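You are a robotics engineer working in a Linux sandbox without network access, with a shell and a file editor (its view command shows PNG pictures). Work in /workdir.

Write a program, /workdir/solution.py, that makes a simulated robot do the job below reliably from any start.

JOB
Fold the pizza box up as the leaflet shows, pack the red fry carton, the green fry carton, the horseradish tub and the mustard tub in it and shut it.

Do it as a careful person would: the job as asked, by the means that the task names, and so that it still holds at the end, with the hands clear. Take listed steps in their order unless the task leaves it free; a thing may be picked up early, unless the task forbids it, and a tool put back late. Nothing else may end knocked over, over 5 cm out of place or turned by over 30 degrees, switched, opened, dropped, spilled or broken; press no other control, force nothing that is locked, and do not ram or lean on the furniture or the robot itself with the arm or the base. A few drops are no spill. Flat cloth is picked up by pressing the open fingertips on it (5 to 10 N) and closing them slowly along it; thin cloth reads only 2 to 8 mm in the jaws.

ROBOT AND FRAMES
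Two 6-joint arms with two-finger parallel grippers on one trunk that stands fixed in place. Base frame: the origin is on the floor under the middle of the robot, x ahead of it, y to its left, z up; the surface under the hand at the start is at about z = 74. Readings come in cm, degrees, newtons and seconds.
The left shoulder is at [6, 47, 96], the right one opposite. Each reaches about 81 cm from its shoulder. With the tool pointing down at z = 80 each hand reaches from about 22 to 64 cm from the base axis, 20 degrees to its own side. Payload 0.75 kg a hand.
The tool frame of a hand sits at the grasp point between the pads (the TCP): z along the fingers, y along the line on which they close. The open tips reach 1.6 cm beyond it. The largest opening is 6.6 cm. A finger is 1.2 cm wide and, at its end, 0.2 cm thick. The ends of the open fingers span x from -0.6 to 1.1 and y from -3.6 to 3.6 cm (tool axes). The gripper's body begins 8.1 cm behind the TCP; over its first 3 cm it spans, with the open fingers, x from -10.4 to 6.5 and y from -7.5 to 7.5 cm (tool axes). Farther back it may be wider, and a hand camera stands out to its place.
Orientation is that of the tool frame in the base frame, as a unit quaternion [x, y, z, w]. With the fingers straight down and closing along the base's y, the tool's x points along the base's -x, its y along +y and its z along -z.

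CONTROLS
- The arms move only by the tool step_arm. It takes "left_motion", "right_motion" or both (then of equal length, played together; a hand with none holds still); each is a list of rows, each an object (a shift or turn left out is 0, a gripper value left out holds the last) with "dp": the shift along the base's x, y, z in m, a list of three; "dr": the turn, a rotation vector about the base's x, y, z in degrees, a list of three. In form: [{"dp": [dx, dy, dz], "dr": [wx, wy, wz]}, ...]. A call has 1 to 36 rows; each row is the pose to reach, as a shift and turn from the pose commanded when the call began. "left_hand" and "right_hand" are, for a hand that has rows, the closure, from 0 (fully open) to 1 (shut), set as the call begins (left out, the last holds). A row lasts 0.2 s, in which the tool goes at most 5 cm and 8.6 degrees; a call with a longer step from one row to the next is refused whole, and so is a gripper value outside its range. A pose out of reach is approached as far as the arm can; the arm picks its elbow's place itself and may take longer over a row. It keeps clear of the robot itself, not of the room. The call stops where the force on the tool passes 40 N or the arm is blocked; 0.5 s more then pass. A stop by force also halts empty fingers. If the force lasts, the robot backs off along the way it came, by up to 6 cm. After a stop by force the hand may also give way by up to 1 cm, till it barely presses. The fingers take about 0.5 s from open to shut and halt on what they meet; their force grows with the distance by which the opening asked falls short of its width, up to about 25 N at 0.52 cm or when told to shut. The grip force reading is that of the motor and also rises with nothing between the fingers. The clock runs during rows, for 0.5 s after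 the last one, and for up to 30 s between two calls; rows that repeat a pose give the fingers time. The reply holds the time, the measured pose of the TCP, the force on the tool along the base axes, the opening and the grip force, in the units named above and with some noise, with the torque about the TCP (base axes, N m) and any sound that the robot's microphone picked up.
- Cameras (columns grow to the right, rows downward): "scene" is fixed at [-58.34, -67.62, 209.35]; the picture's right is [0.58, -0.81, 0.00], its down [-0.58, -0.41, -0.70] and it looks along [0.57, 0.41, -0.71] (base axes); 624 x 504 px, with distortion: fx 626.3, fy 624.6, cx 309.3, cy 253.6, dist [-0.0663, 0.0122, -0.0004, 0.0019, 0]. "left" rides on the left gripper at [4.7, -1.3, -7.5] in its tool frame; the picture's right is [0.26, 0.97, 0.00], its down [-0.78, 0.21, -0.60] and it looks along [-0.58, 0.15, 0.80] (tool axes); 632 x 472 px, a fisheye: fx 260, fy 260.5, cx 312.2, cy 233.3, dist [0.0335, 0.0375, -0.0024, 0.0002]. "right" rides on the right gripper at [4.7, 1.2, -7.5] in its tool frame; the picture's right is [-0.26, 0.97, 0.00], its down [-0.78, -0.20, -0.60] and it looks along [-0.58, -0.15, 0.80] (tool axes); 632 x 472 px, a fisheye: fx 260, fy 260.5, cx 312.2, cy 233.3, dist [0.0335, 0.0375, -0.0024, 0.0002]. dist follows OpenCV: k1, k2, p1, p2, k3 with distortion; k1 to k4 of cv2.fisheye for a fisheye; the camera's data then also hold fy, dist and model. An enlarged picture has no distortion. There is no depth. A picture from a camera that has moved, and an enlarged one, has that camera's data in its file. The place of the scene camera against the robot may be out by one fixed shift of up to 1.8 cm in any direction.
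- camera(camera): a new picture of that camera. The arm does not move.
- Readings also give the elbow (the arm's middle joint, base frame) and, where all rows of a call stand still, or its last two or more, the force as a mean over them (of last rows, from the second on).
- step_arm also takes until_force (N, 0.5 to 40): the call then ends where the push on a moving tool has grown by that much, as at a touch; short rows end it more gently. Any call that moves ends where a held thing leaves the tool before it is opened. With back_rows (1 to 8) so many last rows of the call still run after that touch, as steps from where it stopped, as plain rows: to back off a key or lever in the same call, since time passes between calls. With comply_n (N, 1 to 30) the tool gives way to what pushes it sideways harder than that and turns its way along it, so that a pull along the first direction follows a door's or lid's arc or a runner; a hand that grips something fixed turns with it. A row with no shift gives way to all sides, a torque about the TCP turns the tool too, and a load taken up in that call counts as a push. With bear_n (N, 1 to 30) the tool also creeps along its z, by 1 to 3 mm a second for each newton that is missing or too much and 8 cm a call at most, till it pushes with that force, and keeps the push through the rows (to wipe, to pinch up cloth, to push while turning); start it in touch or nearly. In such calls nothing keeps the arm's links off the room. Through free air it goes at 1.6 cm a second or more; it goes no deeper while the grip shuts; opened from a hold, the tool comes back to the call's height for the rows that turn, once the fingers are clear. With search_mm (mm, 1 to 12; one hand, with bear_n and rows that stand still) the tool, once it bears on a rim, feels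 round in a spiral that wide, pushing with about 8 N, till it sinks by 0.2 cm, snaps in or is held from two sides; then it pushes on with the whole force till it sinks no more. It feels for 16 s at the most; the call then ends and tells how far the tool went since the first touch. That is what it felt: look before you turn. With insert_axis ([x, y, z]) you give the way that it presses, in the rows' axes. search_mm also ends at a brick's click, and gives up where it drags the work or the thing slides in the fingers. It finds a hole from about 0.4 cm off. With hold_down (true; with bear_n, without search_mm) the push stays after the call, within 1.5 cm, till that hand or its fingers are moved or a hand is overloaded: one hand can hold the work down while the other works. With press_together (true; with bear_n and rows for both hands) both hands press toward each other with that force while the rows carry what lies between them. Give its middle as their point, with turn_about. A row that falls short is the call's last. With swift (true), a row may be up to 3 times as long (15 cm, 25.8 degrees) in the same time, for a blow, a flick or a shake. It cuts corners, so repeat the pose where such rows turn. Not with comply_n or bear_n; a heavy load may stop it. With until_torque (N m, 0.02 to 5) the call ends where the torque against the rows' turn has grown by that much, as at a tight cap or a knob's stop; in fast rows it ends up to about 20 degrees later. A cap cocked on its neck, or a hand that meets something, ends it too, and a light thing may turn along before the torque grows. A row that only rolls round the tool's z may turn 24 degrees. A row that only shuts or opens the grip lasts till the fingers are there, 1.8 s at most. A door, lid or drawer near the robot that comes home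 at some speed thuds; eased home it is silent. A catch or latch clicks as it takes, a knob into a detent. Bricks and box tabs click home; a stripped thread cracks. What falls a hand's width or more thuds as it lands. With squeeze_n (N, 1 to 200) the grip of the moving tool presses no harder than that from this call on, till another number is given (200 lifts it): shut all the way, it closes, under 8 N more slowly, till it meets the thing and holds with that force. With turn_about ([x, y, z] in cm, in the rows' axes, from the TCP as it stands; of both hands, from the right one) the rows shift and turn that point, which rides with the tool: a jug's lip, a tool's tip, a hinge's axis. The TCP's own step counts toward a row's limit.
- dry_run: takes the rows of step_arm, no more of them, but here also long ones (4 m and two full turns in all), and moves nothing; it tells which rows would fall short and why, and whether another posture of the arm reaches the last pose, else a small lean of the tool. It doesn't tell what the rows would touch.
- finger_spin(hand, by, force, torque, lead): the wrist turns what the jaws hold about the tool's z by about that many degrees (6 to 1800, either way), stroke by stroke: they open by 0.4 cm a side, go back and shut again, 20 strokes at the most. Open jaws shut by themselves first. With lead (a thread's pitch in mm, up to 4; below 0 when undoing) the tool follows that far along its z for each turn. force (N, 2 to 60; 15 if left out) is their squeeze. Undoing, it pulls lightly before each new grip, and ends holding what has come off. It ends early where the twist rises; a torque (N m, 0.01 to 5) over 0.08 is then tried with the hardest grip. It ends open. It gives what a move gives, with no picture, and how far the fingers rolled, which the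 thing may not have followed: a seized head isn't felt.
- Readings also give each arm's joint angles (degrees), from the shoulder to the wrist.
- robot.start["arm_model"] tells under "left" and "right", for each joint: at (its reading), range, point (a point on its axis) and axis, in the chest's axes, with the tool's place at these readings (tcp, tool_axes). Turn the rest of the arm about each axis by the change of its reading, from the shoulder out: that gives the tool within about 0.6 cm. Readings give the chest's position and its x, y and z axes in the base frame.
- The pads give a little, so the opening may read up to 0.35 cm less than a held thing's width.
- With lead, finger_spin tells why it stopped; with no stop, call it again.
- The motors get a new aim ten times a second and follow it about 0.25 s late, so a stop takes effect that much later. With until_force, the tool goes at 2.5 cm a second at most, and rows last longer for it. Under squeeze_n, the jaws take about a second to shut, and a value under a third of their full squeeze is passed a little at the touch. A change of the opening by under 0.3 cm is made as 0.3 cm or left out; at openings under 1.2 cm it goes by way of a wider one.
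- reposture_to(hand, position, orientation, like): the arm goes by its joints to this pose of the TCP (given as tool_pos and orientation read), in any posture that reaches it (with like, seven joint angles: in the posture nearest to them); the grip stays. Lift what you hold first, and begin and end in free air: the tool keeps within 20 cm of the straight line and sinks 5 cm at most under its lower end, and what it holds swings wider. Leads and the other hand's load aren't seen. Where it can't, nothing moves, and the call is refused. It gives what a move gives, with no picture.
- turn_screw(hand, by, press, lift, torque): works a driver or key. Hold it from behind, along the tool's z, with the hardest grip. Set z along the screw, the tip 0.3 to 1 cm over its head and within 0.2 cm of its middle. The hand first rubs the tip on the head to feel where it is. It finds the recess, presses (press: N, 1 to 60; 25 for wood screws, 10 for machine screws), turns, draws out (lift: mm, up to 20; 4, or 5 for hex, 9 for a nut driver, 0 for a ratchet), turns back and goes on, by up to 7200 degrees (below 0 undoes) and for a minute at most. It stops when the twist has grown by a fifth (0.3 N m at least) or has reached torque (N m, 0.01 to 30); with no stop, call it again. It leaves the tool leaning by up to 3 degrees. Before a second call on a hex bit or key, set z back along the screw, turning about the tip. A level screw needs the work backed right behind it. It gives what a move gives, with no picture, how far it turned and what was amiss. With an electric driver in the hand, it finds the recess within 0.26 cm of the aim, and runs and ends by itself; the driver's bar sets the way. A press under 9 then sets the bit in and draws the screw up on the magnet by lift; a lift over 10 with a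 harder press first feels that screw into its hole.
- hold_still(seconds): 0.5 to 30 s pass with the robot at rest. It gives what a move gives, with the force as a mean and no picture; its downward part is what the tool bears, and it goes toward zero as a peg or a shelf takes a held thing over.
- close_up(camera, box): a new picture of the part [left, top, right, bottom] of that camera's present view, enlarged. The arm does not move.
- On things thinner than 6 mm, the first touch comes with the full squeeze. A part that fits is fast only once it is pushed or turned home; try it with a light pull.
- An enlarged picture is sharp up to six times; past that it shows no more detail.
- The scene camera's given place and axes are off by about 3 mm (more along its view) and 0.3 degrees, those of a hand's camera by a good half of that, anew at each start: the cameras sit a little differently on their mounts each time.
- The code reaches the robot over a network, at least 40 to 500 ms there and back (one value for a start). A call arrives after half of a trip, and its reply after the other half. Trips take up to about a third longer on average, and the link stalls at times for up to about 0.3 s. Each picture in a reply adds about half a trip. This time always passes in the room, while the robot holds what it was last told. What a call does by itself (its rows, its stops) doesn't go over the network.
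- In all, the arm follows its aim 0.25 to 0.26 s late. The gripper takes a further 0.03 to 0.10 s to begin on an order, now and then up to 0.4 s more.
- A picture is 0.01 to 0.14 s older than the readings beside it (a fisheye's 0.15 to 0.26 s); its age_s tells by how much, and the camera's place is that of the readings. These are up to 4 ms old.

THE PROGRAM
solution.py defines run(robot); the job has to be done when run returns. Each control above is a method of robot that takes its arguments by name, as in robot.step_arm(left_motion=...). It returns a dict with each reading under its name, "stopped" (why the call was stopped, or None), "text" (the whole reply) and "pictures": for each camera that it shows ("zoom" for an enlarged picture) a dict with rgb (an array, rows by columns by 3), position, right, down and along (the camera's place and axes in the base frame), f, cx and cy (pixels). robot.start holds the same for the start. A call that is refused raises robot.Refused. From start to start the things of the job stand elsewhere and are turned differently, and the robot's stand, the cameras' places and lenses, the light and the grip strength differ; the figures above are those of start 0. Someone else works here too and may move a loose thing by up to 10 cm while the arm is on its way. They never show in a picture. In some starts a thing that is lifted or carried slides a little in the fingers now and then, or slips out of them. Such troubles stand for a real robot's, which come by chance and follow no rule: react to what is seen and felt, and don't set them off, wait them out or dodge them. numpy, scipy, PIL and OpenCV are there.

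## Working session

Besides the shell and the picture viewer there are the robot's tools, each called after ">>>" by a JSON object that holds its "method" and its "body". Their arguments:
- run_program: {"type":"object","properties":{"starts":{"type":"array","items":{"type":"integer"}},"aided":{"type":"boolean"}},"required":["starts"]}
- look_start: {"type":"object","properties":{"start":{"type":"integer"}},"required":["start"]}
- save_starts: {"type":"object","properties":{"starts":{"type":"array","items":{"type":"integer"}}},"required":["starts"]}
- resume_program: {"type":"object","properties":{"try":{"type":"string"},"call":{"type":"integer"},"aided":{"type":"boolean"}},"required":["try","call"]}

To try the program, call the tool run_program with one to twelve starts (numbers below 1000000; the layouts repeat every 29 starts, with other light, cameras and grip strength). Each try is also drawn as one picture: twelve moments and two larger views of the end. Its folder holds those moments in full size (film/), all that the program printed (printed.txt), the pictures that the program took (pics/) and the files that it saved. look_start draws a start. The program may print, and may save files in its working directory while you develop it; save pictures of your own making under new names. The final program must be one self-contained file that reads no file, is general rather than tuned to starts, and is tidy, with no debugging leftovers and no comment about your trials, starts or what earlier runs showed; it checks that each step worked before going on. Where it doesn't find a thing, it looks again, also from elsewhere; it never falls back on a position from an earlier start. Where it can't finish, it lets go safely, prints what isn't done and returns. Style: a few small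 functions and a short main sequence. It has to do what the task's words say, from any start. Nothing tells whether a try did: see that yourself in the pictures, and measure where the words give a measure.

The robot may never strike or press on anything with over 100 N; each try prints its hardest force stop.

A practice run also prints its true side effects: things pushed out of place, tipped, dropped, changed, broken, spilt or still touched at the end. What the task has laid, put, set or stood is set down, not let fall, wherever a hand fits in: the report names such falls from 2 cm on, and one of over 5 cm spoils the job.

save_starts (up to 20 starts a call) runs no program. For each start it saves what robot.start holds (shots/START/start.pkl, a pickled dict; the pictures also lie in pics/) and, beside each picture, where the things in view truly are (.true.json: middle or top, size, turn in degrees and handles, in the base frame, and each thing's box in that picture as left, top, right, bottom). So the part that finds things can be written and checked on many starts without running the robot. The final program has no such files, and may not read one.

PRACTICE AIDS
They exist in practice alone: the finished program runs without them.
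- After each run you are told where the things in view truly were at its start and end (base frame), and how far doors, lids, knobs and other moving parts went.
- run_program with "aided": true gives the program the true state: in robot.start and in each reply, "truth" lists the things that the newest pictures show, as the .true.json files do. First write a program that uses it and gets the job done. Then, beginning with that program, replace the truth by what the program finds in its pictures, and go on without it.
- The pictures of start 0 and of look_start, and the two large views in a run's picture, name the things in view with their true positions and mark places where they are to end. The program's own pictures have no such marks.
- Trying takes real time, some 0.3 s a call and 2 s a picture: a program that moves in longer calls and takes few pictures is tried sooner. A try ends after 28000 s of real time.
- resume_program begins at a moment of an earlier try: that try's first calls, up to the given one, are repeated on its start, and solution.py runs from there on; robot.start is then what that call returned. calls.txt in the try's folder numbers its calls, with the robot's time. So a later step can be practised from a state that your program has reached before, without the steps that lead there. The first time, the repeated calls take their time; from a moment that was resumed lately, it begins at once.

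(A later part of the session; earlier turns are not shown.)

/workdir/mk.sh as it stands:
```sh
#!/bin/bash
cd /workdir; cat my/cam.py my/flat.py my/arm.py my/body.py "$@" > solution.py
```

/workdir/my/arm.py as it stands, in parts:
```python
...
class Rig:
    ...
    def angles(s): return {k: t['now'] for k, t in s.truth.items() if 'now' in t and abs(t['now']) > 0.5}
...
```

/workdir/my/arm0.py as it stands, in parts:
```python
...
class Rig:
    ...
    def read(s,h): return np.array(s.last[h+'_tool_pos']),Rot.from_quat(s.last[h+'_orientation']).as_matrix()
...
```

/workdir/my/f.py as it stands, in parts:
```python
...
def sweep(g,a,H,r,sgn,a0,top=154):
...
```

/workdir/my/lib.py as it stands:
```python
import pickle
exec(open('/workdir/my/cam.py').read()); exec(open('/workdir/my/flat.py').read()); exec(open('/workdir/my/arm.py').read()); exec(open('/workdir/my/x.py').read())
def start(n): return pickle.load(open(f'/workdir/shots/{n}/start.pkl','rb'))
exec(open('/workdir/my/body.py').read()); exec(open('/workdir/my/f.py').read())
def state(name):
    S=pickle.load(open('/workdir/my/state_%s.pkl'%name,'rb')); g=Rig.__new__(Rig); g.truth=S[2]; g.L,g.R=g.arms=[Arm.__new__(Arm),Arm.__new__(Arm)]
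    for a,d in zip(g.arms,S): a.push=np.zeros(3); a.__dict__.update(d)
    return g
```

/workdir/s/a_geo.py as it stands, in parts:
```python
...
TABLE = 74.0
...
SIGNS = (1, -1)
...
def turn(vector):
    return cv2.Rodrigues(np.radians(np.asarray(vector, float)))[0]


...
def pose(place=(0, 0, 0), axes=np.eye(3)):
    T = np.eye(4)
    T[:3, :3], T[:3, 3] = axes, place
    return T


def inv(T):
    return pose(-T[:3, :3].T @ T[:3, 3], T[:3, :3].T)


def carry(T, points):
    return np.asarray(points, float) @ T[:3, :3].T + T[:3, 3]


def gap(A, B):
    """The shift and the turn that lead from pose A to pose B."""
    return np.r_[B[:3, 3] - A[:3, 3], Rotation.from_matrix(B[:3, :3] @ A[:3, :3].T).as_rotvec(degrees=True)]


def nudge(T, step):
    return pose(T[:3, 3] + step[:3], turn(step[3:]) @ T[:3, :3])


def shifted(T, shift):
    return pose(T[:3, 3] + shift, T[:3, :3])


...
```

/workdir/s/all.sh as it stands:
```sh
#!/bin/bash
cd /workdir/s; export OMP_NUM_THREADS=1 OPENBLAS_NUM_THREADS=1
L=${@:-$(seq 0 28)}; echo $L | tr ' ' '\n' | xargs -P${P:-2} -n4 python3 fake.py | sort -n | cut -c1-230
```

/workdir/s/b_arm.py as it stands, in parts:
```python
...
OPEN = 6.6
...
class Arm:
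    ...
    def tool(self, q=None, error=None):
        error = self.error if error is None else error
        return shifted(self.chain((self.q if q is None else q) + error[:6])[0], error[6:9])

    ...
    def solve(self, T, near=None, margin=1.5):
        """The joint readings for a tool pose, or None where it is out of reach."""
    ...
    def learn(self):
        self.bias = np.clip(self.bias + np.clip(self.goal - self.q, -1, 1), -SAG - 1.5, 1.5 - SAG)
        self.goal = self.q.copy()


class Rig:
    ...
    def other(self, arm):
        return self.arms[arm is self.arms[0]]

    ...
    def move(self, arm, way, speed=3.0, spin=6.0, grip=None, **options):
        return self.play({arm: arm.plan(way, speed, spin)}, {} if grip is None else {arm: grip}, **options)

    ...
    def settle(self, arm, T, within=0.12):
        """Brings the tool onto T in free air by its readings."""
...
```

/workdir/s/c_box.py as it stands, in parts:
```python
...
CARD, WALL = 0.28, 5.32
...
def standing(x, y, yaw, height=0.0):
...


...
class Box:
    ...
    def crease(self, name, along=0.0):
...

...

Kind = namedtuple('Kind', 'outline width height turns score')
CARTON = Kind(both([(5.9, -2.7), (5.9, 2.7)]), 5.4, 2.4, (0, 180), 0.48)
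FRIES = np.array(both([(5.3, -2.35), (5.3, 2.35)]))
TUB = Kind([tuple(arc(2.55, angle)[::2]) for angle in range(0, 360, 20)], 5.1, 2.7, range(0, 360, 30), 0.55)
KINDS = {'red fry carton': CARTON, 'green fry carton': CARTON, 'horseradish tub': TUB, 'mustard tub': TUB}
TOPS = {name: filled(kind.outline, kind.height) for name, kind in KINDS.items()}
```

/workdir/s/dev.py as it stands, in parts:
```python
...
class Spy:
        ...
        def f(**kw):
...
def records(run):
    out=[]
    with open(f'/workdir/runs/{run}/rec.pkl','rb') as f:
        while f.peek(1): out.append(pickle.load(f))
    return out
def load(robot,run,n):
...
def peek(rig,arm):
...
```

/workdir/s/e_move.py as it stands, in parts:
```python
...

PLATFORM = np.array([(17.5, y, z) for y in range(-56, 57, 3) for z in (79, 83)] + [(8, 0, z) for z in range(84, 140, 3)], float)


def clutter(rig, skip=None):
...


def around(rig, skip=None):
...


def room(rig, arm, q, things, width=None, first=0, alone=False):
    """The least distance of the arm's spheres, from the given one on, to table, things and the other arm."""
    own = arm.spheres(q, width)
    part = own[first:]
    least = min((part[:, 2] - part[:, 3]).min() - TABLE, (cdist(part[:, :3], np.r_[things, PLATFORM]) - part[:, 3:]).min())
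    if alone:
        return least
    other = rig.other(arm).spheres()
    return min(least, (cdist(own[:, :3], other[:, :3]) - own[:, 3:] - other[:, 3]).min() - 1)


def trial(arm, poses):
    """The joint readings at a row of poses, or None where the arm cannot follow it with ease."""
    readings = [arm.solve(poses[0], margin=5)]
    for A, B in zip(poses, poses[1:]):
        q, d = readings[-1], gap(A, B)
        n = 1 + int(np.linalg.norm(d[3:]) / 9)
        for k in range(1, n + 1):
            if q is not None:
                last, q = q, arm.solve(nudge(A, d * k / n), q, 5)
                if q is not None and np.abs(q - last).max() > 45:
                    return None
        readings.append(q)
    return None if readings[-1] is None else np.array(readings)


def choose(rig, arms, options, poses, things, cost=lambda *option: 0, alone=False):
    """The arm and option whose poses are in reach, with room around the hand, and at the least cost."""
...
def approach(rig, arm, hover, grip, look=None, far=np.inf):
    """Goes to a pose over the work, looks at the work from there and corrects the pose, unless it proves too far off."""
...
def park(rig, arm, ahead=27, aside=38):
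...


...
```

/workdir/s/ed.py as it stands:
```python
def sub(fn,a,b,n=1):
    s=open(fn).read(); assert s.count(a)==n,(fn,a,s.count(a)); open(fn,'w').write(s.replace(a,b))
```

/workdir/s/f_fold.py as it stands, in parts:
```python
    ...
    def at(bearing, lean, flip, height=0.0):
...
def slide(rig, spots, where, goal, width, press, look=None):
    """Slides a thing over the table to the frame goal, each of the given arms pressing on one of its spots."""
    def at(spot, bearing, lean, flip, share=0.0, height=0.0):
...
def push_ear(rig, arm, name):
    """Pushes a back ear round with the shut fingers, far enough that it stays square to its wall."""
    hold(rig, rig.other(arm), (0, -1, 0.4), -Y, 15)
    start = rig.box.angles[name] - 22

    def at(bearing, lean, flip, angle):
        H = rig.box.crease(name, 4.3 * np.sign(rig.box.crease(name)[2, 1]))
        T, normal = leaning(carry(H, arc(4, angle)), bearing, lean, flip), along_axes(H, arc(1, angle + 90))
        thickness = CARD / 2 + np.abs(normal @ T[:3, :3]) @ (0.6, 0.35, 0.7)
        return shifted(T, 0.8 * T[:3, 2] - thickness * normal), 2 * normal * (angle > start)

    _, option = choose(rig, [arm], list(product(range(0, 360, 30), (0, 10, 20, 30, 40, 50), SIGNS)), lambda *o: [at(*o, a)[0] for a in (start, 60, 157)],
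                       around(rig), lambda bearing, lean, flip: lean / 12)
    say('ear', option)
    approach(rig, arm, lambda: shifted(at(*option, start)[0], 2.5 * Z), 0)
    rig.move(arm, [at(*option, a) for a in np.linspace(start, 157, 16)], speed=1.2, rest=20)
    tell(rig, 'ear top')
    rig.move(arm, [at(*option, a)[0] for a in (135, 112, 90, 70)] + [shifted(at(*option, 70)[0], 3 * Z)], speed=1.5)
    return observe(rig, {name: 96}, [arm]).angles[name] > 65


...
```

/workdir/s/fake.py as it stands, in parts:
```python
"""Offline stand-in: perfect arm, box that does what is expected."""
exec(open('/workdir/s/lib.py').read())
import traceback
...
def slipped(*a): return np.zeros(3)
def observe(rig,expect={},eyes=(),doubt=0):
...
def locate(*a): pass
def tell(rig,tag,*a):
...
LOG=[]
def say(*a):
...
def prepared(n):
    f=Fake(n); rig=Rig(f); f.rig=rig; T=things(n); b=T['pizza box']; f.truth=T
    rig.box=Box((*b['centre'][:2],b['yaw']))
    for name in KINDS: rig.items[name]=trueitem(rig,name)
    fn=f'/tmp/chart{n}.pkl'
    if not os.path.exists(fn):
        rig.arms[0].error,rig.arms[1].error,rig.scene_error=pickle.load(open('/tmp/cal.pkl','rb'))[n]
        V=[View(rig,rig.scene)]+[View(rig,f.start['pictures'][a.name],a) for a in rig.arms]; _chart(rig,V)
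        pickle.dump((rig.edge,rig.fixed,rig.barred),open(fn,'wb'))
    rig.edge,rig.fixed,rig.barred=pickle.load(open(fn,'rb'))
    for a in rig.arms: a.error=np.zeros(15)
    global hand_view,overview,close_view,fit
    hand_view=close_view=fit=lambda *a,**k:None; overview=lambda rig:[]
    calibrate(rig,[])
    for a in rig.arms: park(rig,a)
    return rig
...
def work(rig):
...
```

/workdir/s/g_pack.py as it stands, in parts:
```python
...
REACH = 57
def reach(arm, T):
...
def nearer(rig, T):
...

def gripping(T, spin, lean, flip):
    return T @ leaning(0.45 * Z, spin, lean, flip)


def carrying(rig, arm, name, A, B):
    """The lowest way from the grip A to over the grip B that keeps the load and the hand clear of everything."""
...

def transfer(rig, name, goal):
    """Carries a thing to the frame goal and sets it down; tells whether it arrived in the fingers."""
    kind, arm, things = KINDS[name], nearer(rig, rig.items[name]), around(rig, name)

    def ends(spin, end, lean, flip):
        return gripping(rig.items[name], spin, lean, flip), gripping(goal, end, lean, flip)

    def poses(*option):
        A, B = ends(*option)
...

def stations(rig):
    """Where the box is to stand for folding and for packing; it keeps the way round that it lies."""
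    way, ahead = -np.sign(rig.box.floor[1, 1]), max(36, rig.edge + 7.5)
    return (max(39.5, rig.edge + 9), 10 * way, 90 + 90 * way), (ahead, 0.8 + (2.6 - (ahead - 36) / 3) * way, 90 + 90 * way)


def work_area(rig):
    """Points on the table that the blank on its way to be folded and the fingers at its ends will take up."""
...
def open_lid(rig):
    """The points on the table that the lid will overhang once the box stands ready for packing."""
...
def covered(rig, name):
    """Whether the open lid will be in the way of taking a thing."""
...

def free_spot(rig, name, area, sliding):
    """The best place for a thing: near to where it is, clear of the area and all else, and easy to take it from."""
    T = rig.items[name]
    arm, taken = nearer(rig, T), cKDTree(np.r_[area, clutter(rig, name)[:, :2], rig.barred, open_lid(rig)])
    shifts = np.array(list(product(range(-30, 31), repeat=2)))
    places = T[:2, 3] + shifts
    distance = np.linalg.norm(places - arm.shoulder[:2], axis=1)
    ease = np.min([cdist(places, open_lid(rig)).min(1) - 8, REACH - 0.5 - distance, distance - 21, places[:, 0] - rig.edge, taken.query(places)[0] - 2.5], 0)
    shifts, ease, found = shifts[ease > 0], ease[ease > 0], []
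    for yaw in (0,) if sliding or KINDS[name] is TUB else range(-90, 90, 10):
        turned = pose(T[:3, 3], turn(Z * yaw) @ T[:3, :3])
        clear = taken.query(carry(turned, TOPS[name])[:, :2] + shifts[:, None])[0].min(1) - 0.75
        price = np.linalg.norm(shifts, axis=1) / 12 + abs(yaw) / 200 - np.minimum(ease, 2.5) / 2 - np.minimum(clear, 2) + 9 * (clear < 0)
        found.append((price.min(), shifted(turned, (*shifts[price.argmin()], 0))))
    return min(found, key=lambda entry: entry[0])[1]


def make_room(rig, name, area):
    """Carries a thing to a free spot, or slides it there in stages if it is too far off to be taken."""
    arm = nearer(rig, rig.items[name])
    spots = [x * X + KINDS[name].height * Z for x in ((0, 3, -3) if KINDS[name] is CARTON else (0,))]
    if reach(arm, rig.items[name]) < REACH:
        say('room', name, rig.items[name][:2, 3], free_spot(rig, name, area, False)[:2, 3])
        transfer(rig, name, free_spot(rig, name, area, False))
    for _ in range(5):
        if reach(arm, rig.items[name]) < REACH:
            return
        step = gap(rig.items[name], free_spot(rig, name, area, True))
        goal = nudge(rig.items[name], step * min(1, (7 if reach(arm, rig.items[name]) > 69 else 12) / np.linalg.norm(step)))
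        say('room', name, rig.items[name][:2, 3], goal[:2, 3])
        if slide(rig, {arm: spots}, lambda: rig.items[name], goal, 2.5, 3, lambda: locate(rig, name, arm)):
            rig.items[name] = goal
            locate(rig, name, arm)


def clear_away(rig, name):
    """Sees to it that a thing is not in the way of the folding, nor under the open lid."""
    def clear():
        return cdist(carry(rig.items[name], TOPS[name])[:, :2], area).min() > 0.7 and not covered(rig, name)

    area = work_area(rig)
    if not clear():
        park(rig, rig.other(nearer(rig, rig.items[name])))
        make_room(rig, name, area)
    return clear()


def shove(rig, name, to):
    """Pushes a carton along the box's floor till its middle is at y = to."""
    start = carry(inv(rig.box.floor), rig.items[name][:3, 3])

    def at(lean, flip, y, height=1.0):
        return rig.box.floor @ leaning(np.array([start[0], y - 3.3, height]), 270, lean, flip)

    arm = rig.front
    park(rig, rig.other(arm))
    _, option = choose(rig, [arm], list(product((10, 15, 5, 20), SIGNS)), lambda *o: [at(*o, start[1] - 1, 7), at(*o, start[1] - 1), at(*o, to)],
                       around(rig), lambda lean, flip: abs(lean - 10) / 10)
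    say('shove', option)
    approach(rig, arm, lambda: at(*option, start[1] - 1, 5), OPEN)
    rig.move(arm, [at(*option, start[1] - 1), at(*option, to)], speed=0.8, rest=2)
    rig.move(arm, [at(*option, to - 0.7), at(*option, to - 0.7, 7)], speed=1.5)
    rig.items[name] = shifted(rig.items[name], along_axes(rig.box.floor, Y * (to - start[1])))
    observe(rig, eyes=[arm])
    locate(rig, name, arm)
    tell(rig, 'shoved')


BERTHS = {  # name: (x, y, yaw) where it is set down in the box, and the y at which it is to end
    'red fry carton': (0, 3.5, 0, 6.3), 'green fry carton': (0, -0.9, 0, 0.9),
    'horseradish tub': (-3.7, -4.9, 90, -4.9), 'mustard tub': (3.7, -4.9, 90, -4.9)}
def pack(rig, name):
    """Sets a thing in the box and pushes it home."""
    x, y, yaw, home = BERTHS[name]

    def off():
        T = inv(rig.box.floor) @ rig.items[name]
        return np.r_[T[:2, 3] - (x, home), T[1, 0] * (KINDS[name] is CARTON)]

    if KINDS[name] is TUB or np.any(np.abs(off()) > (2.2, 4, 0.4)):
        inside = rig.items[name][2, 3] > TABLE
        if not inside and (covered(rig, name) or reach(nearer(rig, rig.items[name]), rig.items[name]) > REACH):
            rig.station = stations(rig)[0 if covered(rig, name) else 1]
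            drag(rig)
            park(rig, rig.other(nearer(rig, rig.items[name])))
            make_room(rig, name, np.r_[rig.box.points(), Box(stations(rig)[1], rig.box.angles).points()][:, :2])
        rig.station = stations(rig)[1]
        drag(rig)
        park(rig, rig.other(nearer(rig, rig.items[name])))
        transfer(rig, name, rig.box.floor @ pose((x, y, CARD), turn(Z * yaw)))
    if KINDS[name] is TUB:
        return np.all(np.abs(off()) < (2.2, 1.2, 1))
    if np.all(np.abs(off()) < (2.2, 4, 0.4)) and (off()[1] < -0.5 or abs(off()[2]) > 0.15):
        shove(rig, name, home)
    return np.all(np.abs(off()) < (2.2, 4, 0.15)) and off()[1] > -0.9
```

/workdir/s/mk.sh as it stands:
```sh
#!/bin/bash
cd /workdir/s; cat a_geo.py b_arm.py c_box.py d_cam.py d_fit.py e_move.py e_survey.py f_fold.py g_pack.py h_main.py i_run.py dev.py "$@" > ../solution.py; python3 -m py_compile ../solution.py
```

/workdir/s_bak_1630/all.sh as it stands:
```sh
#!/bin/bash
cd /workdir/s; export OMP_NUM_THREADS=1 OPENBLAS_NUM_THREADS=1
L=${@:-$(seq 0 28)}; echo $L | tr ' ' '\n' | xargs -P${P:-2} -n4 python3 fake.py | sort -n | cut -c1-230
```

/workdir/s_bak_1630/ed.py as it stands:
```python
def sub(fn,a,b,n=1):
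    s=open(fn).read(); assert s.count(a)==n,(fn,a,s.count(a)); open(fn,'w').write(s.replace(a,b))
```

```bash
cd /workdir/s; export OMP_NUM_THREADS=1; (python3 fake.py 0 2 8 12 17 22 -v > /tmp/before.txt &) ; sleep 3; python3 - <<'E'
from ed import sub
sub('e_move.py',"""PLATFORM = np.array([(17.5, y, z) for y in range(-56, 57, 3) for z in (79, 83)] + [(8, 0, z) for z in range(84, 140, 3)], float)
""","""PLATFORM = np.array([16.8, 86])  # x of its front and z of its top, with the margin that the robot keeps
MAST = np.array([(8, 0, z) for z in range(84, 140, 3)], float)
""")
sub('e_move.py',"""    least = min((part[:, 2] - part[:, 3]).min() - TABLE, (cdist(part[:, :3], np.r_[things, PLATFORM]) - part[:, 3:]).min())
""","""    platform = np.hypot(*np.maximum(part[:, :3:2] - arm.error[6:9:2] - PLATFORM, 0).T)
    least = (np.min([part[:, 2] - TABLE, platform, cdist(part[:, :3], np.r_[things, MAST]).min(1)], 0) - part[:, 3]).min()
""")
sub('c_box.py',"'outline width height turns score'","'outline width height turns score nearest'")
sub('c_box.py',"(0, 180), 0.48)","(0, 180), 0.48, 25.5)")
sub('c_box.py',"range(0, 360, 30), 0.55)","range(0, 360, 30), 0.55, 22.5)")
sub('g_pack.py',"""def gripping(""",'''def handy(rig, name):
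    """Whether a thing can be taken from above, being neither too far off nor too near the robot's platform."""
    T = rig.items[name]
    return reach(nearer(rig, T), T) < REACH and T[0, 3] > KINDS[name].nearest


def gripping(''')
s=open('g_pack.py').read()
a=s.index("def transfer("); b=s.index("def stations(")
s=s[:a]+'''def set_down(rig, arm, T):
    rig.move(arm, [shifted(T, 1.5 * Z), (T, -Z)], speed=1.2, rest=2)
    return arm.tool()[2, 3] < T[2, 3] + 1.8


def deliver(rig, arm, name, way, start, end):
    """Carries what was taken at the grip start to the grip end, or back if it does not go down there; tells whether it arrived."""
    with suppress(Failed, rig.robot.Refused):
        if rig.move(arm, way, speed=2, spin=5, rest=1) and arm.width > 2:
            tell(rig, 'over', arm.width)
            rig.settle(arm, way[-1])
            if np.linalg.norm(end[:3, 3] - rig.box.floor[:3, 3]) < 9:
                observe(rig, eyes=[arm])
            end = shifted(end, -slipped(rig, arm, name, inv(start) @ rig.items[name]))
            rig.settle(arm, shifted(end, (way[-1][2, 3] - end[2, 3]) * Z))
            if set_down(rig, arm, end):
                return arm.width > 2
    if arm.width > 2:
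        nearest = np.argmin([np.linalg.norm(gap(T, arm.tool())[:3]) for T in way])
        rig.move(arm, way[nearest::-1], speed=2, spin=5)
        set_down(rig, arm, start)
    return False


def transfer(rig, name, goal):
    """Takes a thing from above and sets it down at the frame goal."""
    kind, arm, things = KINDS[name], nearer(rig, rig.items[name]), around(rig, name)

    def ends(spin, end, lean, flip):
        return gripping(rig.items[name], spin, lean, flip), gripping(goal, end, lean, flip)

    def poses(*option):
        A, B = ends(*option)
        return [A, shifted(A, 8 * Z), shifted(B, 8 * Z), B]

    def cost(spin, end, lean, flip):
        A, B = ends(spin, end, lean, flip)
        return lean / 15 + abs(gap(A, B)[5]) / 300 + 2 * max(0, 2 - cdist(carry(A, [(0.3, 3.8, 1), (0.3, -3.8, 1)]), things).min())

    park(rig, rig.other(arm))
    _, option = choose(rig, [arm], list(product(kind.turns, (0, 180), (0, 10, 20, 30), SIGNS)), poses, things, cost)
    if not approach(rig, arm, lambda: shifted(ends(*option)[0], 5 * Z), OPEN, lambda: locate(rig, name, arm), 3):
        return
    start, end = ends(*option)
    way = carrying(rig, arm, name, start, end)
    say('transfer', name, option, way[2][:3, 3])
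    rig.move(arm, [shifted(start, 2.5 * Z), start], speed=1.2, rest=1)
    rig.move(arm, [start], grip=0, squeeze_n=10, rest=6)
    tell(rig, 'gripped', arm.width)
    if abs(arm.width - kind.width + 0.2) < 0.5 and deliver(rig, arm, name, way, start, end):
        rig.items[name] = goal
    T = arm.tool(arm.goal)
    rig.move(arm, [T, T, T, T, shifted(T, 7 * Z)], grip=kind.width + 0.8, squeeze_n=200, speed=1.5)
    locate(rig, name, arm)
    tell(rig, 'set down')


'''+s[b:]
a=s.index("def free_spot("); b=s.index("def shove(")
s=s[:a]+'''def free_spot(rig, name, area, sliding):
    """The best place for a thing on its side of the table, near and easy to take it from, and whether that is clear of the area."""
    T, lid = rig.items[name], open_lid(rig)
    things, needed = cKDTree(np.r_[clutter(rig, name)[:, :2], rig.barred]), cKDTree(np.r_[area, lid])
    shifts = np.array(list(product(range(-30, 36), range(-50, 51))))
    places = T[:2, 3] + shifts
    distance = np.linalg.norm(places - nearer(rig, T).shoulder[:2], axis=1)
    ease = np.min([cdist(places, lid).min(1) - 8.3, REACH - 0.5 - distance, distance - 21, places[:, 0] - KINDS[name].nearest - 0.8,
                   things.query(places)[0] - 2.5, needed.query(places)[0] - 2.5], 0)
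    shifts, ease, found = shifts[ease > 0], ease[ease > 0], []
    for yaw in (0,) if sliding or KINDS[name] is TUB else range(-90, 90, 10):
        turned = pose(T[:3, 3], turn(Z * yaw) @ T[:3, :3])
        apart, clear = (tree.query(carry(turned, TOPS[name])[:, :2] + shifts[:, None])[0].min(1) for tree in (things, needed))
        prices = np.linalg.norm(shifts, axis=1) / 12 + abs(yaw) / 200 - np.minimum(ease, 2.5) / 2 - np.minimum(np.minimum(apart, clear), 2.75) \\
            + 10 * (clear < 1.1) + 20 * (apart < 0.75)
        found += [(prices[k], shifted(turned, (*shifts[k], 0))) for k in prices.argsort()[:1]]
    price, spot = min(found, key=lambda entry: entry[0], default=(np.inf, standing(45, np.sign(T[1, 3]) * 25, 0)))
    return spot, price < 5


def make_room(rig, name, area):
    """Carries a thing to a free spot, or for want of one to where the other hand can take it. What is not handy is slid in stages."""
    arm = nearer(rig, rig.items[name])
    if handy(rig, name):
        goal, free = free_spot(rig, name, area, False)
        if not free and rig.box.angles['back'] < 10:
            goal = standing(max(28, rig.edge + 5), 1.5 * arm.sign, 0, CARD)
        say('room', name, rig.items[name][:2, 3], goal[:2, 3])
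        return transfer(rig, name, goal)
    spots = [x * X + KINDS[name].height * Z for x in ((0, 3, -3) if KINDS[name] is CARTON else (0,))]
    park(rig, rig.other(arm))
    for _ in range(5):
        step = np.r_[gap(rig.items[name], free_spot(rig, name, area, True)[0])[:2], np.zeros(4)]
        goal = nudge(rig.items[name], step * min(1, (7 if reach(arm, rig.items[name]) > 69 else 12) / np.linalg.norm(step)))
        say('room', name, rig.items[name][:2, 3], goal[:2, 3])
        if slide(rig, {arm: spots}, lambda: rig.items[name], goal, 2.5, 3, lambda: locate(rig, name, arm)):
            rig.items[name] = goal
            locate(rig, name, arm)
        if handy(rig, name):
            return


def clear_away(rig, name):
    """Sees to it that a thing is not in the way of the folding, nor under the open lid."""
    def clear():
        return cdist(carry(rig.items[name], TOPS[name])[:, :2], area).min() > 0.7 and not covered(rig, name)

    area = work_area(rig)
    for _ in range(2):
        if not clear():
            make_room(rig, name, area)
    return clear()


'''+s[b:]
open('g_pack.py','w').write(s)
sub('g_pack.py',"""(covered(rig, name) or reach(nearer(rig, rig.items[name]), rig.items[name]) > REACH):""","""(covered(rig, name) or not handy(rig, name)):""")
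sub('g_pack.py',"""            park(rig, rig.other(nearer(rig, rig.items[name])))
            make_room""","""            make_room""")
sub('g_pack.py',"""        park(rig, rig.other(nearer(rig, rig.items[name])))
        transfer(""","""        transfer(""")
sub('f_fold.py',"H = rig.box.crease(name, 4.3 * np.sign(","H = rig.box.crease(name, 3.9 * np.sign(")
sub('f_fold.py',"""    rig.move(arm, [at(*option, a) for a in np.linspace(start, 157, 16)], speed=1.2, rest=20)
    tell(rig, 'ear top')
    rig.move(arm, [at(*option, a)[0] for a in (135, 112, 90, 70)] + [shifted(at(*option, 70)[0], 3 * Z)], speed=1.5)
""","""    sweep = [at(*option, a) for a in np.linspace(start, 157, 16)]
    rig.move(arm, sweep[:5], speed=1.2, rest=1)
    arm.learn()
    rig.move(arm, sweep[5:], speed=1.2, rest=20)
    tell(rig, 'ear top')
    over = shifted(at(*option, 70)[0], 4 * Z)
    rig.move(arm, [at(*option, a)[0] for a in (135, 112, 90, 70)] + [over], speed=1.5)
    rig.move(arm, [over], grip=OPEN, rest=2)
""")
E
sleep 100; cat /tmp/before.txt | tail -3
```

```text
shut (-1, 0)
tuck (1, 0)
12 edge 18.5 ok 700s 239 calls ['red11', 'gre7'] cpu 25
```

```bash
cd /workdir/s; export OMP_NUM_THREADS=1; python3 - <<'E'
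from ed import sub
sub('g_pack.py',"things.query(places)[0] - 2.5, needed.query(places)[0] - 2.5], 0)","things.query(places)[0] - 2.5], 0)")
sub('g_pack.py',"""        prices = np.linalg.norm(shifts, axis=1) / 12 + abs(yaw) / 200 - np.minimum(ease, 2.5) / 2 - np.minimum(np.minimum(apart, clear), 2.75) \\
            + 10 * (clear < 1.1) + 20 * (apart < 0.75)
        found += [(prices[k], shifted(turned, (*shifts[k], 0))) for k in prices.argsort()[:1]]
    price, spot = min(found, key=lambda entry: entry[0], default=(np.inf, standing(45, np.sign(T[1, 3]) * 25, 0)))
""","""        price = np.linalg.norm(shifts, axis=1) / 12 + abs(yaw) / 200 - np.minimum(ease, 2.5) / 2 - np.minimum(np.minimum(apart, clear), 2.75) \\
            + 10 * (clear < 1.1) + 20 * (apart < 0.75)
        found.append((price.min(), shifted(turned, (*shifts[price.argmin()], 0))))
    price, spot = min(found, key=lambda entry: entry[0])
""")
sub('g_pack.py',"""np.r_[gap(rig.items[name], free_spot(rig, name, area, True)[0])[:2], np.zeros(4)]""","""gap(rig.items[name], free_spot(rig, name, area, True)[0])""")
E
sleep 45; python3 fake.py 0 2 8 12 17 22 -v > /tmp/after.txt; diff /tmp/before.txt /tmp/after.txt | cut -c1-150
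```

```text
5,9c5,9
< room green fry carton [ 43.9 -28.6] [ 29.9 -34.6]
< transfer green fry carton (0, 0, 0, 1) [ 33.62 -33.17  79.05]
< -- 27 clear_away horseradish tub
< -- 27 clear_away mustard tub
< -- 27 raise_side ('side', 1)
---
> room green fry carton [ 43.9 -28.6] [ 43.9 -75.6]
> transfer green fry carton (0, 180, 0, 1) [ 43.86 -63.72  81.55]
> -- 28 clear_away horseradish tub
> -- 28 clear_away mustard tub
> -- 28 raise_side ('side', 1)
16c16
< -- 51 raise_side ('side', -1)
---
> -- 52 raise_side ('side', -1)
19c19
< -- 66 fold_ear ('front ear', 1)
---
> -- 67 fold_ear ('front ear', 1)
21,22c21,22
< -- 77 fold_ear ('front ear', -1)
< -- 84 raise_front front
---
> -- 78 fold_ear ('front ear', -1)
> -- 85 raise_front front
24,25c24,25
< -- 95 roll_front inner
< -- 103 push_ear ('back ear', 1)
---
> -- 96 roll_front inner
> -- 104 push_ear ('back ear', 1)
27,30c27,30
< ear (210, 20, -1)
< -- 111 push_ear ('back ear', -1)
< ear (270, 30, -1)
< -- 116 raise_lid back
---
> ear (270, 20, 1)
> -- 113 push_ear ('back ear', -1)
> ear (270, 40, 1)
> -- 119 raise_lid back
33c33
< -- 128 fold_wing ('wing', 1)
---
> -- 131 fold_wing ('wing', 1)
37c37
< -- 143 fold_wing ('wing', -1)
---
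> -- 146 fold_wing ('wing', -1)
40c40
< -- 155 fold_flap flap
---
> -- 158 fold_flap flap
43c43
< -- 164 pack red fry carton
---
> -- 167 pack red fry carton
47,48c47,48
< -- 180 pack green fry carton
< transfer green fry carton (0, 0, 20, -1) [34.74 -4.67 96.55]
---
> -- 183 pack green fry carton
> transfer green fry carton (180, 0, 20, 1) [ 37.73 -14.72  96.36]
50c50
< -- 192 pack horseradish tub
---
> -- 195 pack horseradish tub
52c52
< -- 198 pack mustard tub
---
> -- 201 pack mustard tub
54c54
< -- 204 shut lid
---
> -- 207 shut lid
58c58
< 0 edge 22.5 ok 704s 239 calls ['red24', 'gre15'] cpu 23
---
> 0 edge 22.5 ok 713s 242 calls ['red24', 'gre47'] cpu 24
85,86c85,86
< ear (210, 20, -1)
< -- 110 push_ear ('back ear', -1)
---
> ear (270, 20, 1)
> -- 111 push_ear ('back ear', -1)
88c88
< -- 115 raise_lid back
---
> -- 117 raise_lid back
91c91
< -- 127 fold_wing ('wing', 1)
---
> -- 129 fold_wing ('wing', 1)
95c95
< -- 142 fold_wing ('wing', -1)
---
> -- 144 fold_wing ('wing', -1)
98c98
< -- 154 fold_flap flap
---
> -- 156 fold_flap flap
101c101
< -- 163 pack red fry carton
---
> -- 165 pack red fry carton
105c105
< -- 180 pack green fry carton
---
> -- 182 pack green fry carton
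108c108
< -- 191 pack horseradish tub
---
> -- 193 pack horseradish tub
110c110
< -- 197 pack mustard tub
---
> -- 199 pack mustard tub
112c112
< -- 203 shut lid
---
> -- 205 shut lid
116c116
< 2 edge 18.5 ok 705s 238 calls ['red34', 'gre4'] cpu 21
---
> 2 edge 18.5 ok 703s 240 calls ['red34', 'gre4'] cpu 24
141,144c141,144
< ear (150, 20, -1)
< -- 103 push_ear ('back ear', 1)
< ear (90, 30, -1)
< -- 108 raise_lid back
---
> ear (90, 20, 1)
> -- 104 push_ear ('back ear', 1)
> ear (90, 40, 1)
> -- 110 raise_lid back
147c147
< -- 120 fold_wing ('wing', -1)
---
> -- 122 fold_wing ('wing', -1)
151c151
< -- 135 fold_wing ('wing', 1)
---
> -- 137 fold_wing ('wing', 1)
154c154
< -- 147 fold_flap flap
---
> -- 149 fold_flap flap
157c157
< -- 156 pack red fry carton
---
> -- 158 pack red fry carton
162c162
< -- 175 pack green fry carton
---
> -- 177 pack green fry carton
167c167
< -- 188 pack horseradish tub
---
> -- 190 pack horseradish tub
169c169
< -- 196 pack mustard tub
---
> -- 198 pack mustard tub
171c171
< -- 203 shut lid
---
> -- 205 shut lid
175c175
< 8 edge 27.5 ok 704s 238 calls ['red17', 'gre12'] cpu 27
---
> 8 edge 27.5 ok 704s 240 calls ['red17', 'gre12'] cpu 30
177,178c177,178
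< room red fry carton [ 29.1 -25.1] [ 25.1 -35.1]
< transfer red fry carton (0, 0, 0, -1) [ 22.04 -29.84  79.05]
---
> room red fry carton [ 29.1 -25.1] [ 27.1 -35.1]
> transfer red fry carton (0, 0, 0, -1) [ 28.1  -29.86  79.05]
203c203
< -- 111 push_ear ('back ear', -1)
---
> -- 112 push_ear ('back ear', -1)
205c205
< -- 116 raise_lid back
---
> -- 118 raise_lid back
208c208
< -- 128 fold_wing ('wing', 1)
---
> -- 130 fold_wing ('wing', 1)
212c212
< -- 143 fold_wing ('wing', -1)
---
> -- 145 fold_wing ('wing', -1)
215c215
< -- 155 fold_flap flap
---
> -- 157 fold_flap flap
218c218
< -- 164 pack red fry carton
---
> -- 166 pack red fry carton
220c220
< transfer red fry carton (0, 180, 0, 1) [33.87 -8.16 96.55]
---
> transfer red fry carton (0, 180, 0, 1) [34.34 -8.15 96.55]
222c222
< -- 180 pack green fry carton
---
> -- 183 pack green fry carton
225c225
< -- 192 pack horseradish tub
---
> -- 195 pack horseradish tub
227c227
< -- 198 pack mustard tub
---
> -- 201 pack mustard tub
229c229
< -- 204 shut lid
---
> -- 207 shut lid
233c233
< 12 edge 18.5 ok 700s 239 calls ['red11', 'gre7'] cpu 25
---
> 12 edge 18.5 ok 706s 242 calls ['red10', 'gre7'] cpu 25
256,259c256,259
< ear (210, 20, -1)
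< -- 97 push_ear ('back ear', -1)
< ear (270, 30, -1)
< -- 102 raise_lid back
---
> ear (270, 20, 1)
> -- 98 push_ear ('back ear', -1)
> ear (270, 40, 1)
> -- 104 raise_lid back
262c262
< -- 114 fold_wing ('wing', 1)
---
> -- 116 fold_wing ('wing', 1)
266c266
< -- 129 fold_wing ('wing', -1)
---
> -- 131 fold_wing ('wing', -1)
269c269
< -- 141 fold_flap flap
---
> -- 143 fold_flap flap
272c272
< -- 150 pack red fry carton
---
> -- 152 pack red fry carton
276c276
< -- 167 pack green fry carton
---
> -- 169 pack green fry carton
279c279
< -- 179 pack horseradish tub
---
> -- 181 pack horseradish tub
281c281
< -- 185 pack mustard tub
---
> -- 187 pack mustard tub
287c287
< -- 198 shut lid
---
> -- 200 shut lid
291c291
< 17 edge 27.5 ok 677s 233 calls ['mus7', 'mus10'] cpu 25
---
> 17 edge 27.5 ok 677s 235 calls ['mus7', 'mus10'] cpu 21
293,294c293,294
< room red fry carton [ 39.4 -33.1] [ 52.4 -34.1]
< transfer red fry carton (0, 0, 0, 1) [ 49.4  -33.88  81.55]
---
> room red fry carton [ 39.4 -33.1] [ 50.4 -35.1]
> transfer red fry carton (0, 0, 0, 1) [ 47.9  -34.63  79.05]
296c296
< room green fry carton [ 59.8 -27.6] [ 58.8 -27.6]
---
> room green fry carton [ 59.8 -27.6] [ 57.99 -39.46]
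298,304c298,301
< again
< room green fry carton [ 58.8 -27.6] [ 29.8 -34.6]
< transfer green fry carton (0, 0, 0, 1) [ 37.32 -32.86  81.55]
< -- 30 clear_away horseradish tub
< -- 30 clear_away mustard tub
< -- 30 raise_side ('side', -1)
< slide right (array([ 0. , -4. ,  0.4]), 210, 15, -1)
---
> -- 24 clear_away horseradish tub
> -- 24 clear_away mustard tub
> -- 24 raise_side ('side', -1)
> slide right (array([ 0. , -4. ,  0.4]), 225, 15, -1)
306c303
< slide right (array([ 0. , -4. ,  0.4]), 0, 0, 1)
---
> slide right (array([ 0. , -4. ,  0.4]), 60, 0, 1)
310c307
< -- 53 raise_side ('side', 1)
---
> -- 48 raise_side ('side', 1)
313c310
< -- 68 fold_ear ('front ear', -1)
---
> -- 63 fold_ear ('front ear', -1)
315,316c312,313
< -- 79 fold_ear ('front ear', 1)
< -- 86 raise_front front
---
> -- 74 fold_ear ('front ear', 1)
> -- 81 raise_front front
318,319c315,316
< -- 97 roll_front inner
< -- 105 push_ear ('back ear', -1)
---
> -- 92 roll_front inner
> -- 100 push_ear ('back ear', -1)
321,324c318,321
< ear (150, 20, -1)
< -- 113 push_ear ('back ear', 1)
< ear (90, 30, -1)
< -- 118 raise_lid back
---
> ear (90, 20, 1)
> -- 109 push_ear ('back ear', 1)
> ear (90, 40, 1)
> -- 115 raise_lid back
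327c324
< -- 130 fold_wing ('wing', -1)
---
> -- 127 fold_wing ('wing', -1)
331c328
< -- 145 fold_wing ('wing', 1)
---
> -- 142 fold_wing ('wing', 1)
334c331
< -- 157 fold_flap flap
---
> -- 154 fold_flap flap
337c334
< -- 166 pack red fry carton
---
> -- 163 pack red fry carton
340,343c337
< transfer red fry carton (0, 180, 0, 1) [40.02 -7.38 84.05]
< shove (10, -1)
< -- 184 pack green fry carton
< transfer green fry carton (0, 180, 0, 1) [ 34.38 -10.81  84.05]
---
> transfer red fry carton (0, 180, 0, 1) [39.52 -7.63 84.05]
345c339,342
< -- 194 pack horseradish tub
---
> -- 181 pack green fry carton
> transfer green fry carton (0, 0, 0, 1) [ 41.83 -12.05  84.05]
> shove (10, 1)
> -- 190 pack horseradish tub
347c344
< -- 202 pack mustard tub
---
> -- 198 pack mustard tub
351c348
< -- 212 shut lid
---
> -- 208 shut lid
355c352
< 22 edge 22.5 ok 714s 247 calls ['red13', 'gre1', 'gre30', 'mus6'] cpu 29
---
> 22 edge 22.5 ok 699s 243 calls ['red11', 'gre12', 'mus6'] cpu 30
```

```bash
cd /workdir/s; export OMP_NUM_THREADS=1; python3 - <<'E'
from ed import sub
sub('g_pack.py',"""places[:, 0] - KINDS[name].nearest - 0.8,
                   things""","""places[:, 0] - KINDS[name].nearest - 0.8,
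                   60 - np.abs(places[:, 1]), things""")
exec(open('/workdir/s/lib.py').read())
done={}
for d in sorted(glob.glob('/workdir/runs/0[78]*_start*')):
    run=d.split('/')[-1]; n=int(run.split('start')[1])%29
    if run<'075' or not os.path.exists(d+'/rec.pkl'): continue
    with open(d+'/rec.pkl','rb') as f:
        while f.peek(1):
            r=pickle.load(f)
            if r['kind']=='state':
                if r['tag']=='clear_away':
                    S=r['state']['rig']; pickle.dump((S['edge'],S['fixed'],S['barred']),open(f'/tmp/chart{n}.pkl','wb')); done[n]=run
                break
print(len(done),sorted(set(range(29))-set(done)))
E
python3 plan.py 0 1 2 3 6 12 14 20 23 25 26 28; ./all.sh
```

```text
29 []
0 edge 23.5 FAILED ("Failed('no reach (pose 2)')", [('pack', 227), ('transfer', 89), ('choose', 42)]) ['-- 190 pack green fry carton'] ['red24', 'gre34', 'gre48'] cpu 27
1 edge 28.5 ok 688s 238 calls ['red8', 'mus7'] cpu 31
2 edge 18.5 ok 720s 246 calls ['red26', 'red41', 'gre6'] cpu 31
3 edge 22.5 ok 708s 240 calls ['red22', 'gre12', 'hor11'] cpu 25
4 edge 22.5 ok 654s 226 calls ['gre12'] cpu 22
5 edge 27.5 ok 670s 232 calls ['hor4', 'gre12'] cpu 28
6 edge 22.5 ok 702s 240 calls ['red22', 'gre7', 'gre11'] cpu 30
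7 edge 27.5 ok 691s 236 calls ['red3', 'gre7', 'gre10'] cpu 28
8 edge 27.5 FAILED ("Failed('no reach (pose 2)')", [('pack', 227), ('transfer', 89), ('choose', 42)]) ['-- 167 pack red fry carton'] ['red27', 'red46'] cpu 22
9 edge 27.5 ok 673s 233 calls ['red3', 'gre8'] cpu 30
10 edge 27.5 ok 661s 231 calls ['gre8', 'mus5'] cpu 28
11 edge 22.5 ok 692s 236 calls ['red4', 'gre12'] cpu 28
12 edge 18.5 ok 718s 247 calls ['red27', 'red42', 'gre7'] cpu 31
13 edge 32.5 ok 692s 239 calls ['red15', 'gre11', 'mus4'] cpu 29
14 edge 22.5 ok 690s 234 calls ['red35', 'red42'] cpu 30
15 edge 27.5 ok 696s 242 calls ['red2', 'gre12', 'mus12'] cpu 24
16 edge 27.5 ok 693s 238 calls ['red14', 'gre8'] cpu 26
17 edge 28.5 ok 677s 235 calls ['mus7', 'mus10'] cpu 22
18 edge 26.5 ok 673s 233 calls ['red6'] cpu 23
19 edge 32.5 ok 727s 253 calls ['red6', 'hor3', 'gre7', 'mus6'] cpu 29
20 edge 27.5 ok 698s 240 calls ['red7', 'gre7', 'gre9'] cpu 27
21 edge 28.5 ok 695s 244 calls ['red4', 'gre7', 'gre10', 'mus4'] cpu 26
22 edge 22.5 ok 759s 260 calls ['red11', 'gre4', 'gre40', 'gre41', 'mus6'] cpu 37
23 edge 23.5 ok 707s 241 calls ['red24', 'gre6'] cpu 27
24 edge 22.5 ok 681s 236 calls ['red3', 'gre8'] cpu 23
25 edge 21.5 ok 695s 238 calls ['red15', 'gre4'] cpu 29
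26 edge 27.5 ok 723s 248 calls ['red26', 'red46', 'hor22', 'gre4'] cpu 33
27 edge 27.5 ok 685s 237 calls ['red4', 'gre7'] cpu 26
28 edge 27.5 ok 712s 243 calls ['red13', 'gre6', 'mus12'] cpu 34
```

View /workdir/my/a.png

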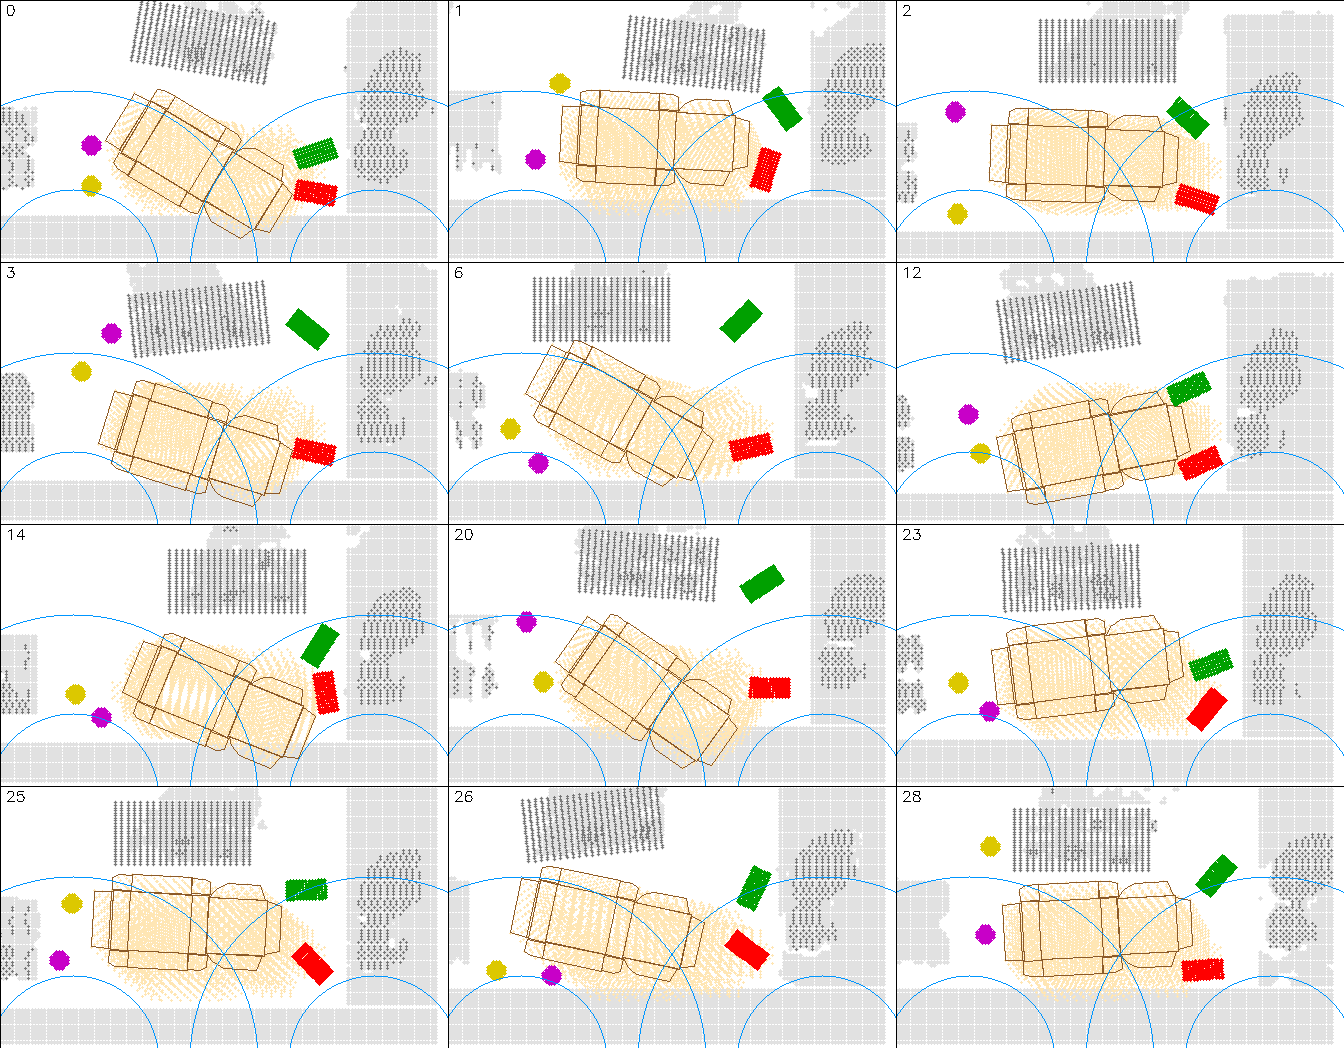

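```bash
cd /workdir/s; export OMP_NUM_THREADS=1; cat > /tmp/d.py <<'E'
import sys
argv=sys.argv[1:]; sys.argv=['x']; __name__='m'
exec(open('/workdir/s/fake.py').read())
n=int(argv[0]); rig=prepared(n)
try: work(rig)
except Stop as e: print(e)
print([l for l in LOG if l[:4] in('room','tran')]); print(rig.box.place,{k:(v[:2,3].round(),np.degrees(np.arctan2(v[1,0],v[0,0])).round()) for k,v in rig.items.items()})
name=argv[1]+' fry carton'; x,y,yaw,_=BERTHS[name]; goal=rig.box.floor@pose((x,y,CARD)); arm=nearer(rig,rig.items[name])
for spin,end,flip in product((0,180),(0,180),SIGNS):
    A,B=gripping(rig.items[name],spin,0,flip),gripping(goal,end,0,flip)
    print(spin,end,flip,gap(A,B)[5].round(),[None if q is None else q.round() for q in (arm.solve(T,margin=5) for T in (shifted(A,8*Z),shifted(B,8*Z)))])
print(arm.limits)
E
python3 /tmp/d.py 0 green & python3 /tmp/d.py 8 red; wait
```

```text
("Failed('no reach (pose 2)')", [('pack', 227), ('transfer', 89), ('choose', 42)])
['room red fry carton [ 40.  -24.6] [32.5  1.5]', 'transfer red fry carton (0, 0, 0, 1) [34.62 -4.97 79.05]', 'room red fry carton [32.5  1.5] [36.5 47.5]', 'transfer red fry carton (0, 180, 0, -1) [44.64 36.   79.33]']
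[36.08 -1.97 -0.29] {'red fry carton': (array([36., 48.]), np.float64(0.0)), 'green fry carton': (array([ 67., -24.]), np.float64(16.0)), 'horseradish tub': (array([33., 39.]), np.float64(0.0)), 'mustard tub': (array([46., 54.]), np.float64(0.0))}
0 0 1 -0.0 [array([ -1.,   6., 128.,  -0.,  46.,  -1.]), array([56., 46., 59., -0., 74., 56.])]
0 0 -1 -0.0 [None, array([  57.,   46.,   61.,   -0.,   74., -124.])]
0 180 1 180.0 [array([ -1.,   6., 128.,  -0.,  46.,  -1.]), array([  57.,   46.,   61.,   -0.,   74., -124.])]
0 180 -1 180.0 [None, array([56., 46., 59., -0., 74., 56.])]
180 0 1 180.0 [None, array([56., 46., 59., -0., 74., 56.])]
180 0 -1 180.0 [array([ -1.,   6., 128.,  -0.,  46.,  -1.]), array([  57.,   46.,   61.,   -0.,   74., -124.])]
180 180 1 -0.0 [None, array([  57.,   46.,   61.,   -0.,   74., -124.])]
180 180 -1 -0.0 [array([ -1.,   6., 128.,  -0.,  46.,  -1.]), array([56., 46., 59., -0., 74., 56.])]
[[-175.  175.]
 [-104.   70.]
 [   2.  157.]
 [-175.  175.]
 [-105.  126.]
 [-175.  175.]]
("Failed('no reach (pose 2)')", [('pack', 227), ('transfer', 89), ('choose', 42)])
['room red fry carton [ 31.7 -28.6] [ 55.7 -29.6]', 'transfer red fry carton (180, 0, 0, -1) [ 49.68 -29.48  81.55]', 'room green fry carton [ 43.9 -28.6] [28.5  1.5]', 'transfer green fry carton (0, 0, 0, 1) [32.57 -6.09 79.05]', 'room green fry carton [28.5  1.5] [33.5 49.5]', 'transfer green fry carton (0, 180, 10, -1) [32.24 37.5  81.85]', 'transfer red fry carton (0, 0, 0, 1) [50.11 -6.65 84.05]']
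[ 36.54   4.41 179.3 ] {'red fry carton': (array([36., -2.]), np.float64(179.0)), 'green fry carton': (array([34., 50.]), np.float64(0.0)), 'horseradish tub': (array([47., 41.]), np.float64(0.0)), 'mustard tub': (array([34., 42.]), np.float64(0.0))}
0 0 1 179.0 [array([ -5.,   2., 134.,  -0.,  44.,  -5.]), array([  54.,   39.,   72.,   -0.,   68., -127.])]
0 0 -1 179.0 [None, array([54., 40., 71., -0., 69., 53.])]
0 180 1 -1.0 [array([ -5.,   2., 134.,  -0.,  44.,  -5.]), array([54., 40., 71., -0., 69., 53.])]
0 180 -1 -1.0 [None, array([  54.,   39.,   72.,   -0.,   68., -127.])]
180 0 1 -1.0 [None, array([  54.,   39.,   72.,   -0.,   68., -127.])]
180 0 -1 -1.0 [array([ -5.,   2., 134.,  -0.,  44.,  -5.]), array([54., 40., 71., -0., 69., 53.])]
180 180 1 179.0 [None, array([54., 40., 71., -0., 69., 53.])]
180 180 -1 179.0 [array([ -5.,   2., 134.,  -0.,  44.,  -5.]), array([  54.,   39.,   72.,   -0.,   68., -127.])]
[[-175.  175.]
 [-104.   70.]
 [   2.  157.]
 [-175.  175.]
 [-105.  126.]
 [-175.  175.]]
```

```bash
cd /workdir/s; export OMP_NUM_THREADS=1; python3 - <<'E'
from ed import sub
sub('e_move.py',"n = 1 + int(np.linalg.norm(d[3:]) / 9)","n = 1 + int(max(np.linalg.norm(d[:3]) / 15, np.linalg.norm(d[3:]) / 9))")
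E
./all.sh 0 8 2 12 14 22 26 13; ./mk.sh
```

```text
0 edge 23.5 ok 716s 244 calls ['red24', 'gre34', 'gre48'] cpu 25
2 edge 18.5 ok 720s 246 calls ['red26', 'red41', 'gre6'] cpu 28
8 edge 27.5 ok 731s 249 calls ['red27', 'red46', 'gre12'] cpu 34
12 edge 18.5 ok 718s 247 calls ['red27', 'red42', 'gre7'] cpu 30
13 edge 32.5 ok 691s 239 calls ['red15', 'gre11', 'mus4'] cpu 26
14 edge 22.5 ok 684s 233 calls ['red35', 'red42'] cpu 22
22 edge 22.5 ok 748s 258 calls ['red11', 'gre4', 'gre40', 'gre41', 'mus6'] cpu 36
26 edge 27.5 ok 723s 248 calls ['red26', 'red46', 'hor22', 'gre4'] cpu 32
```

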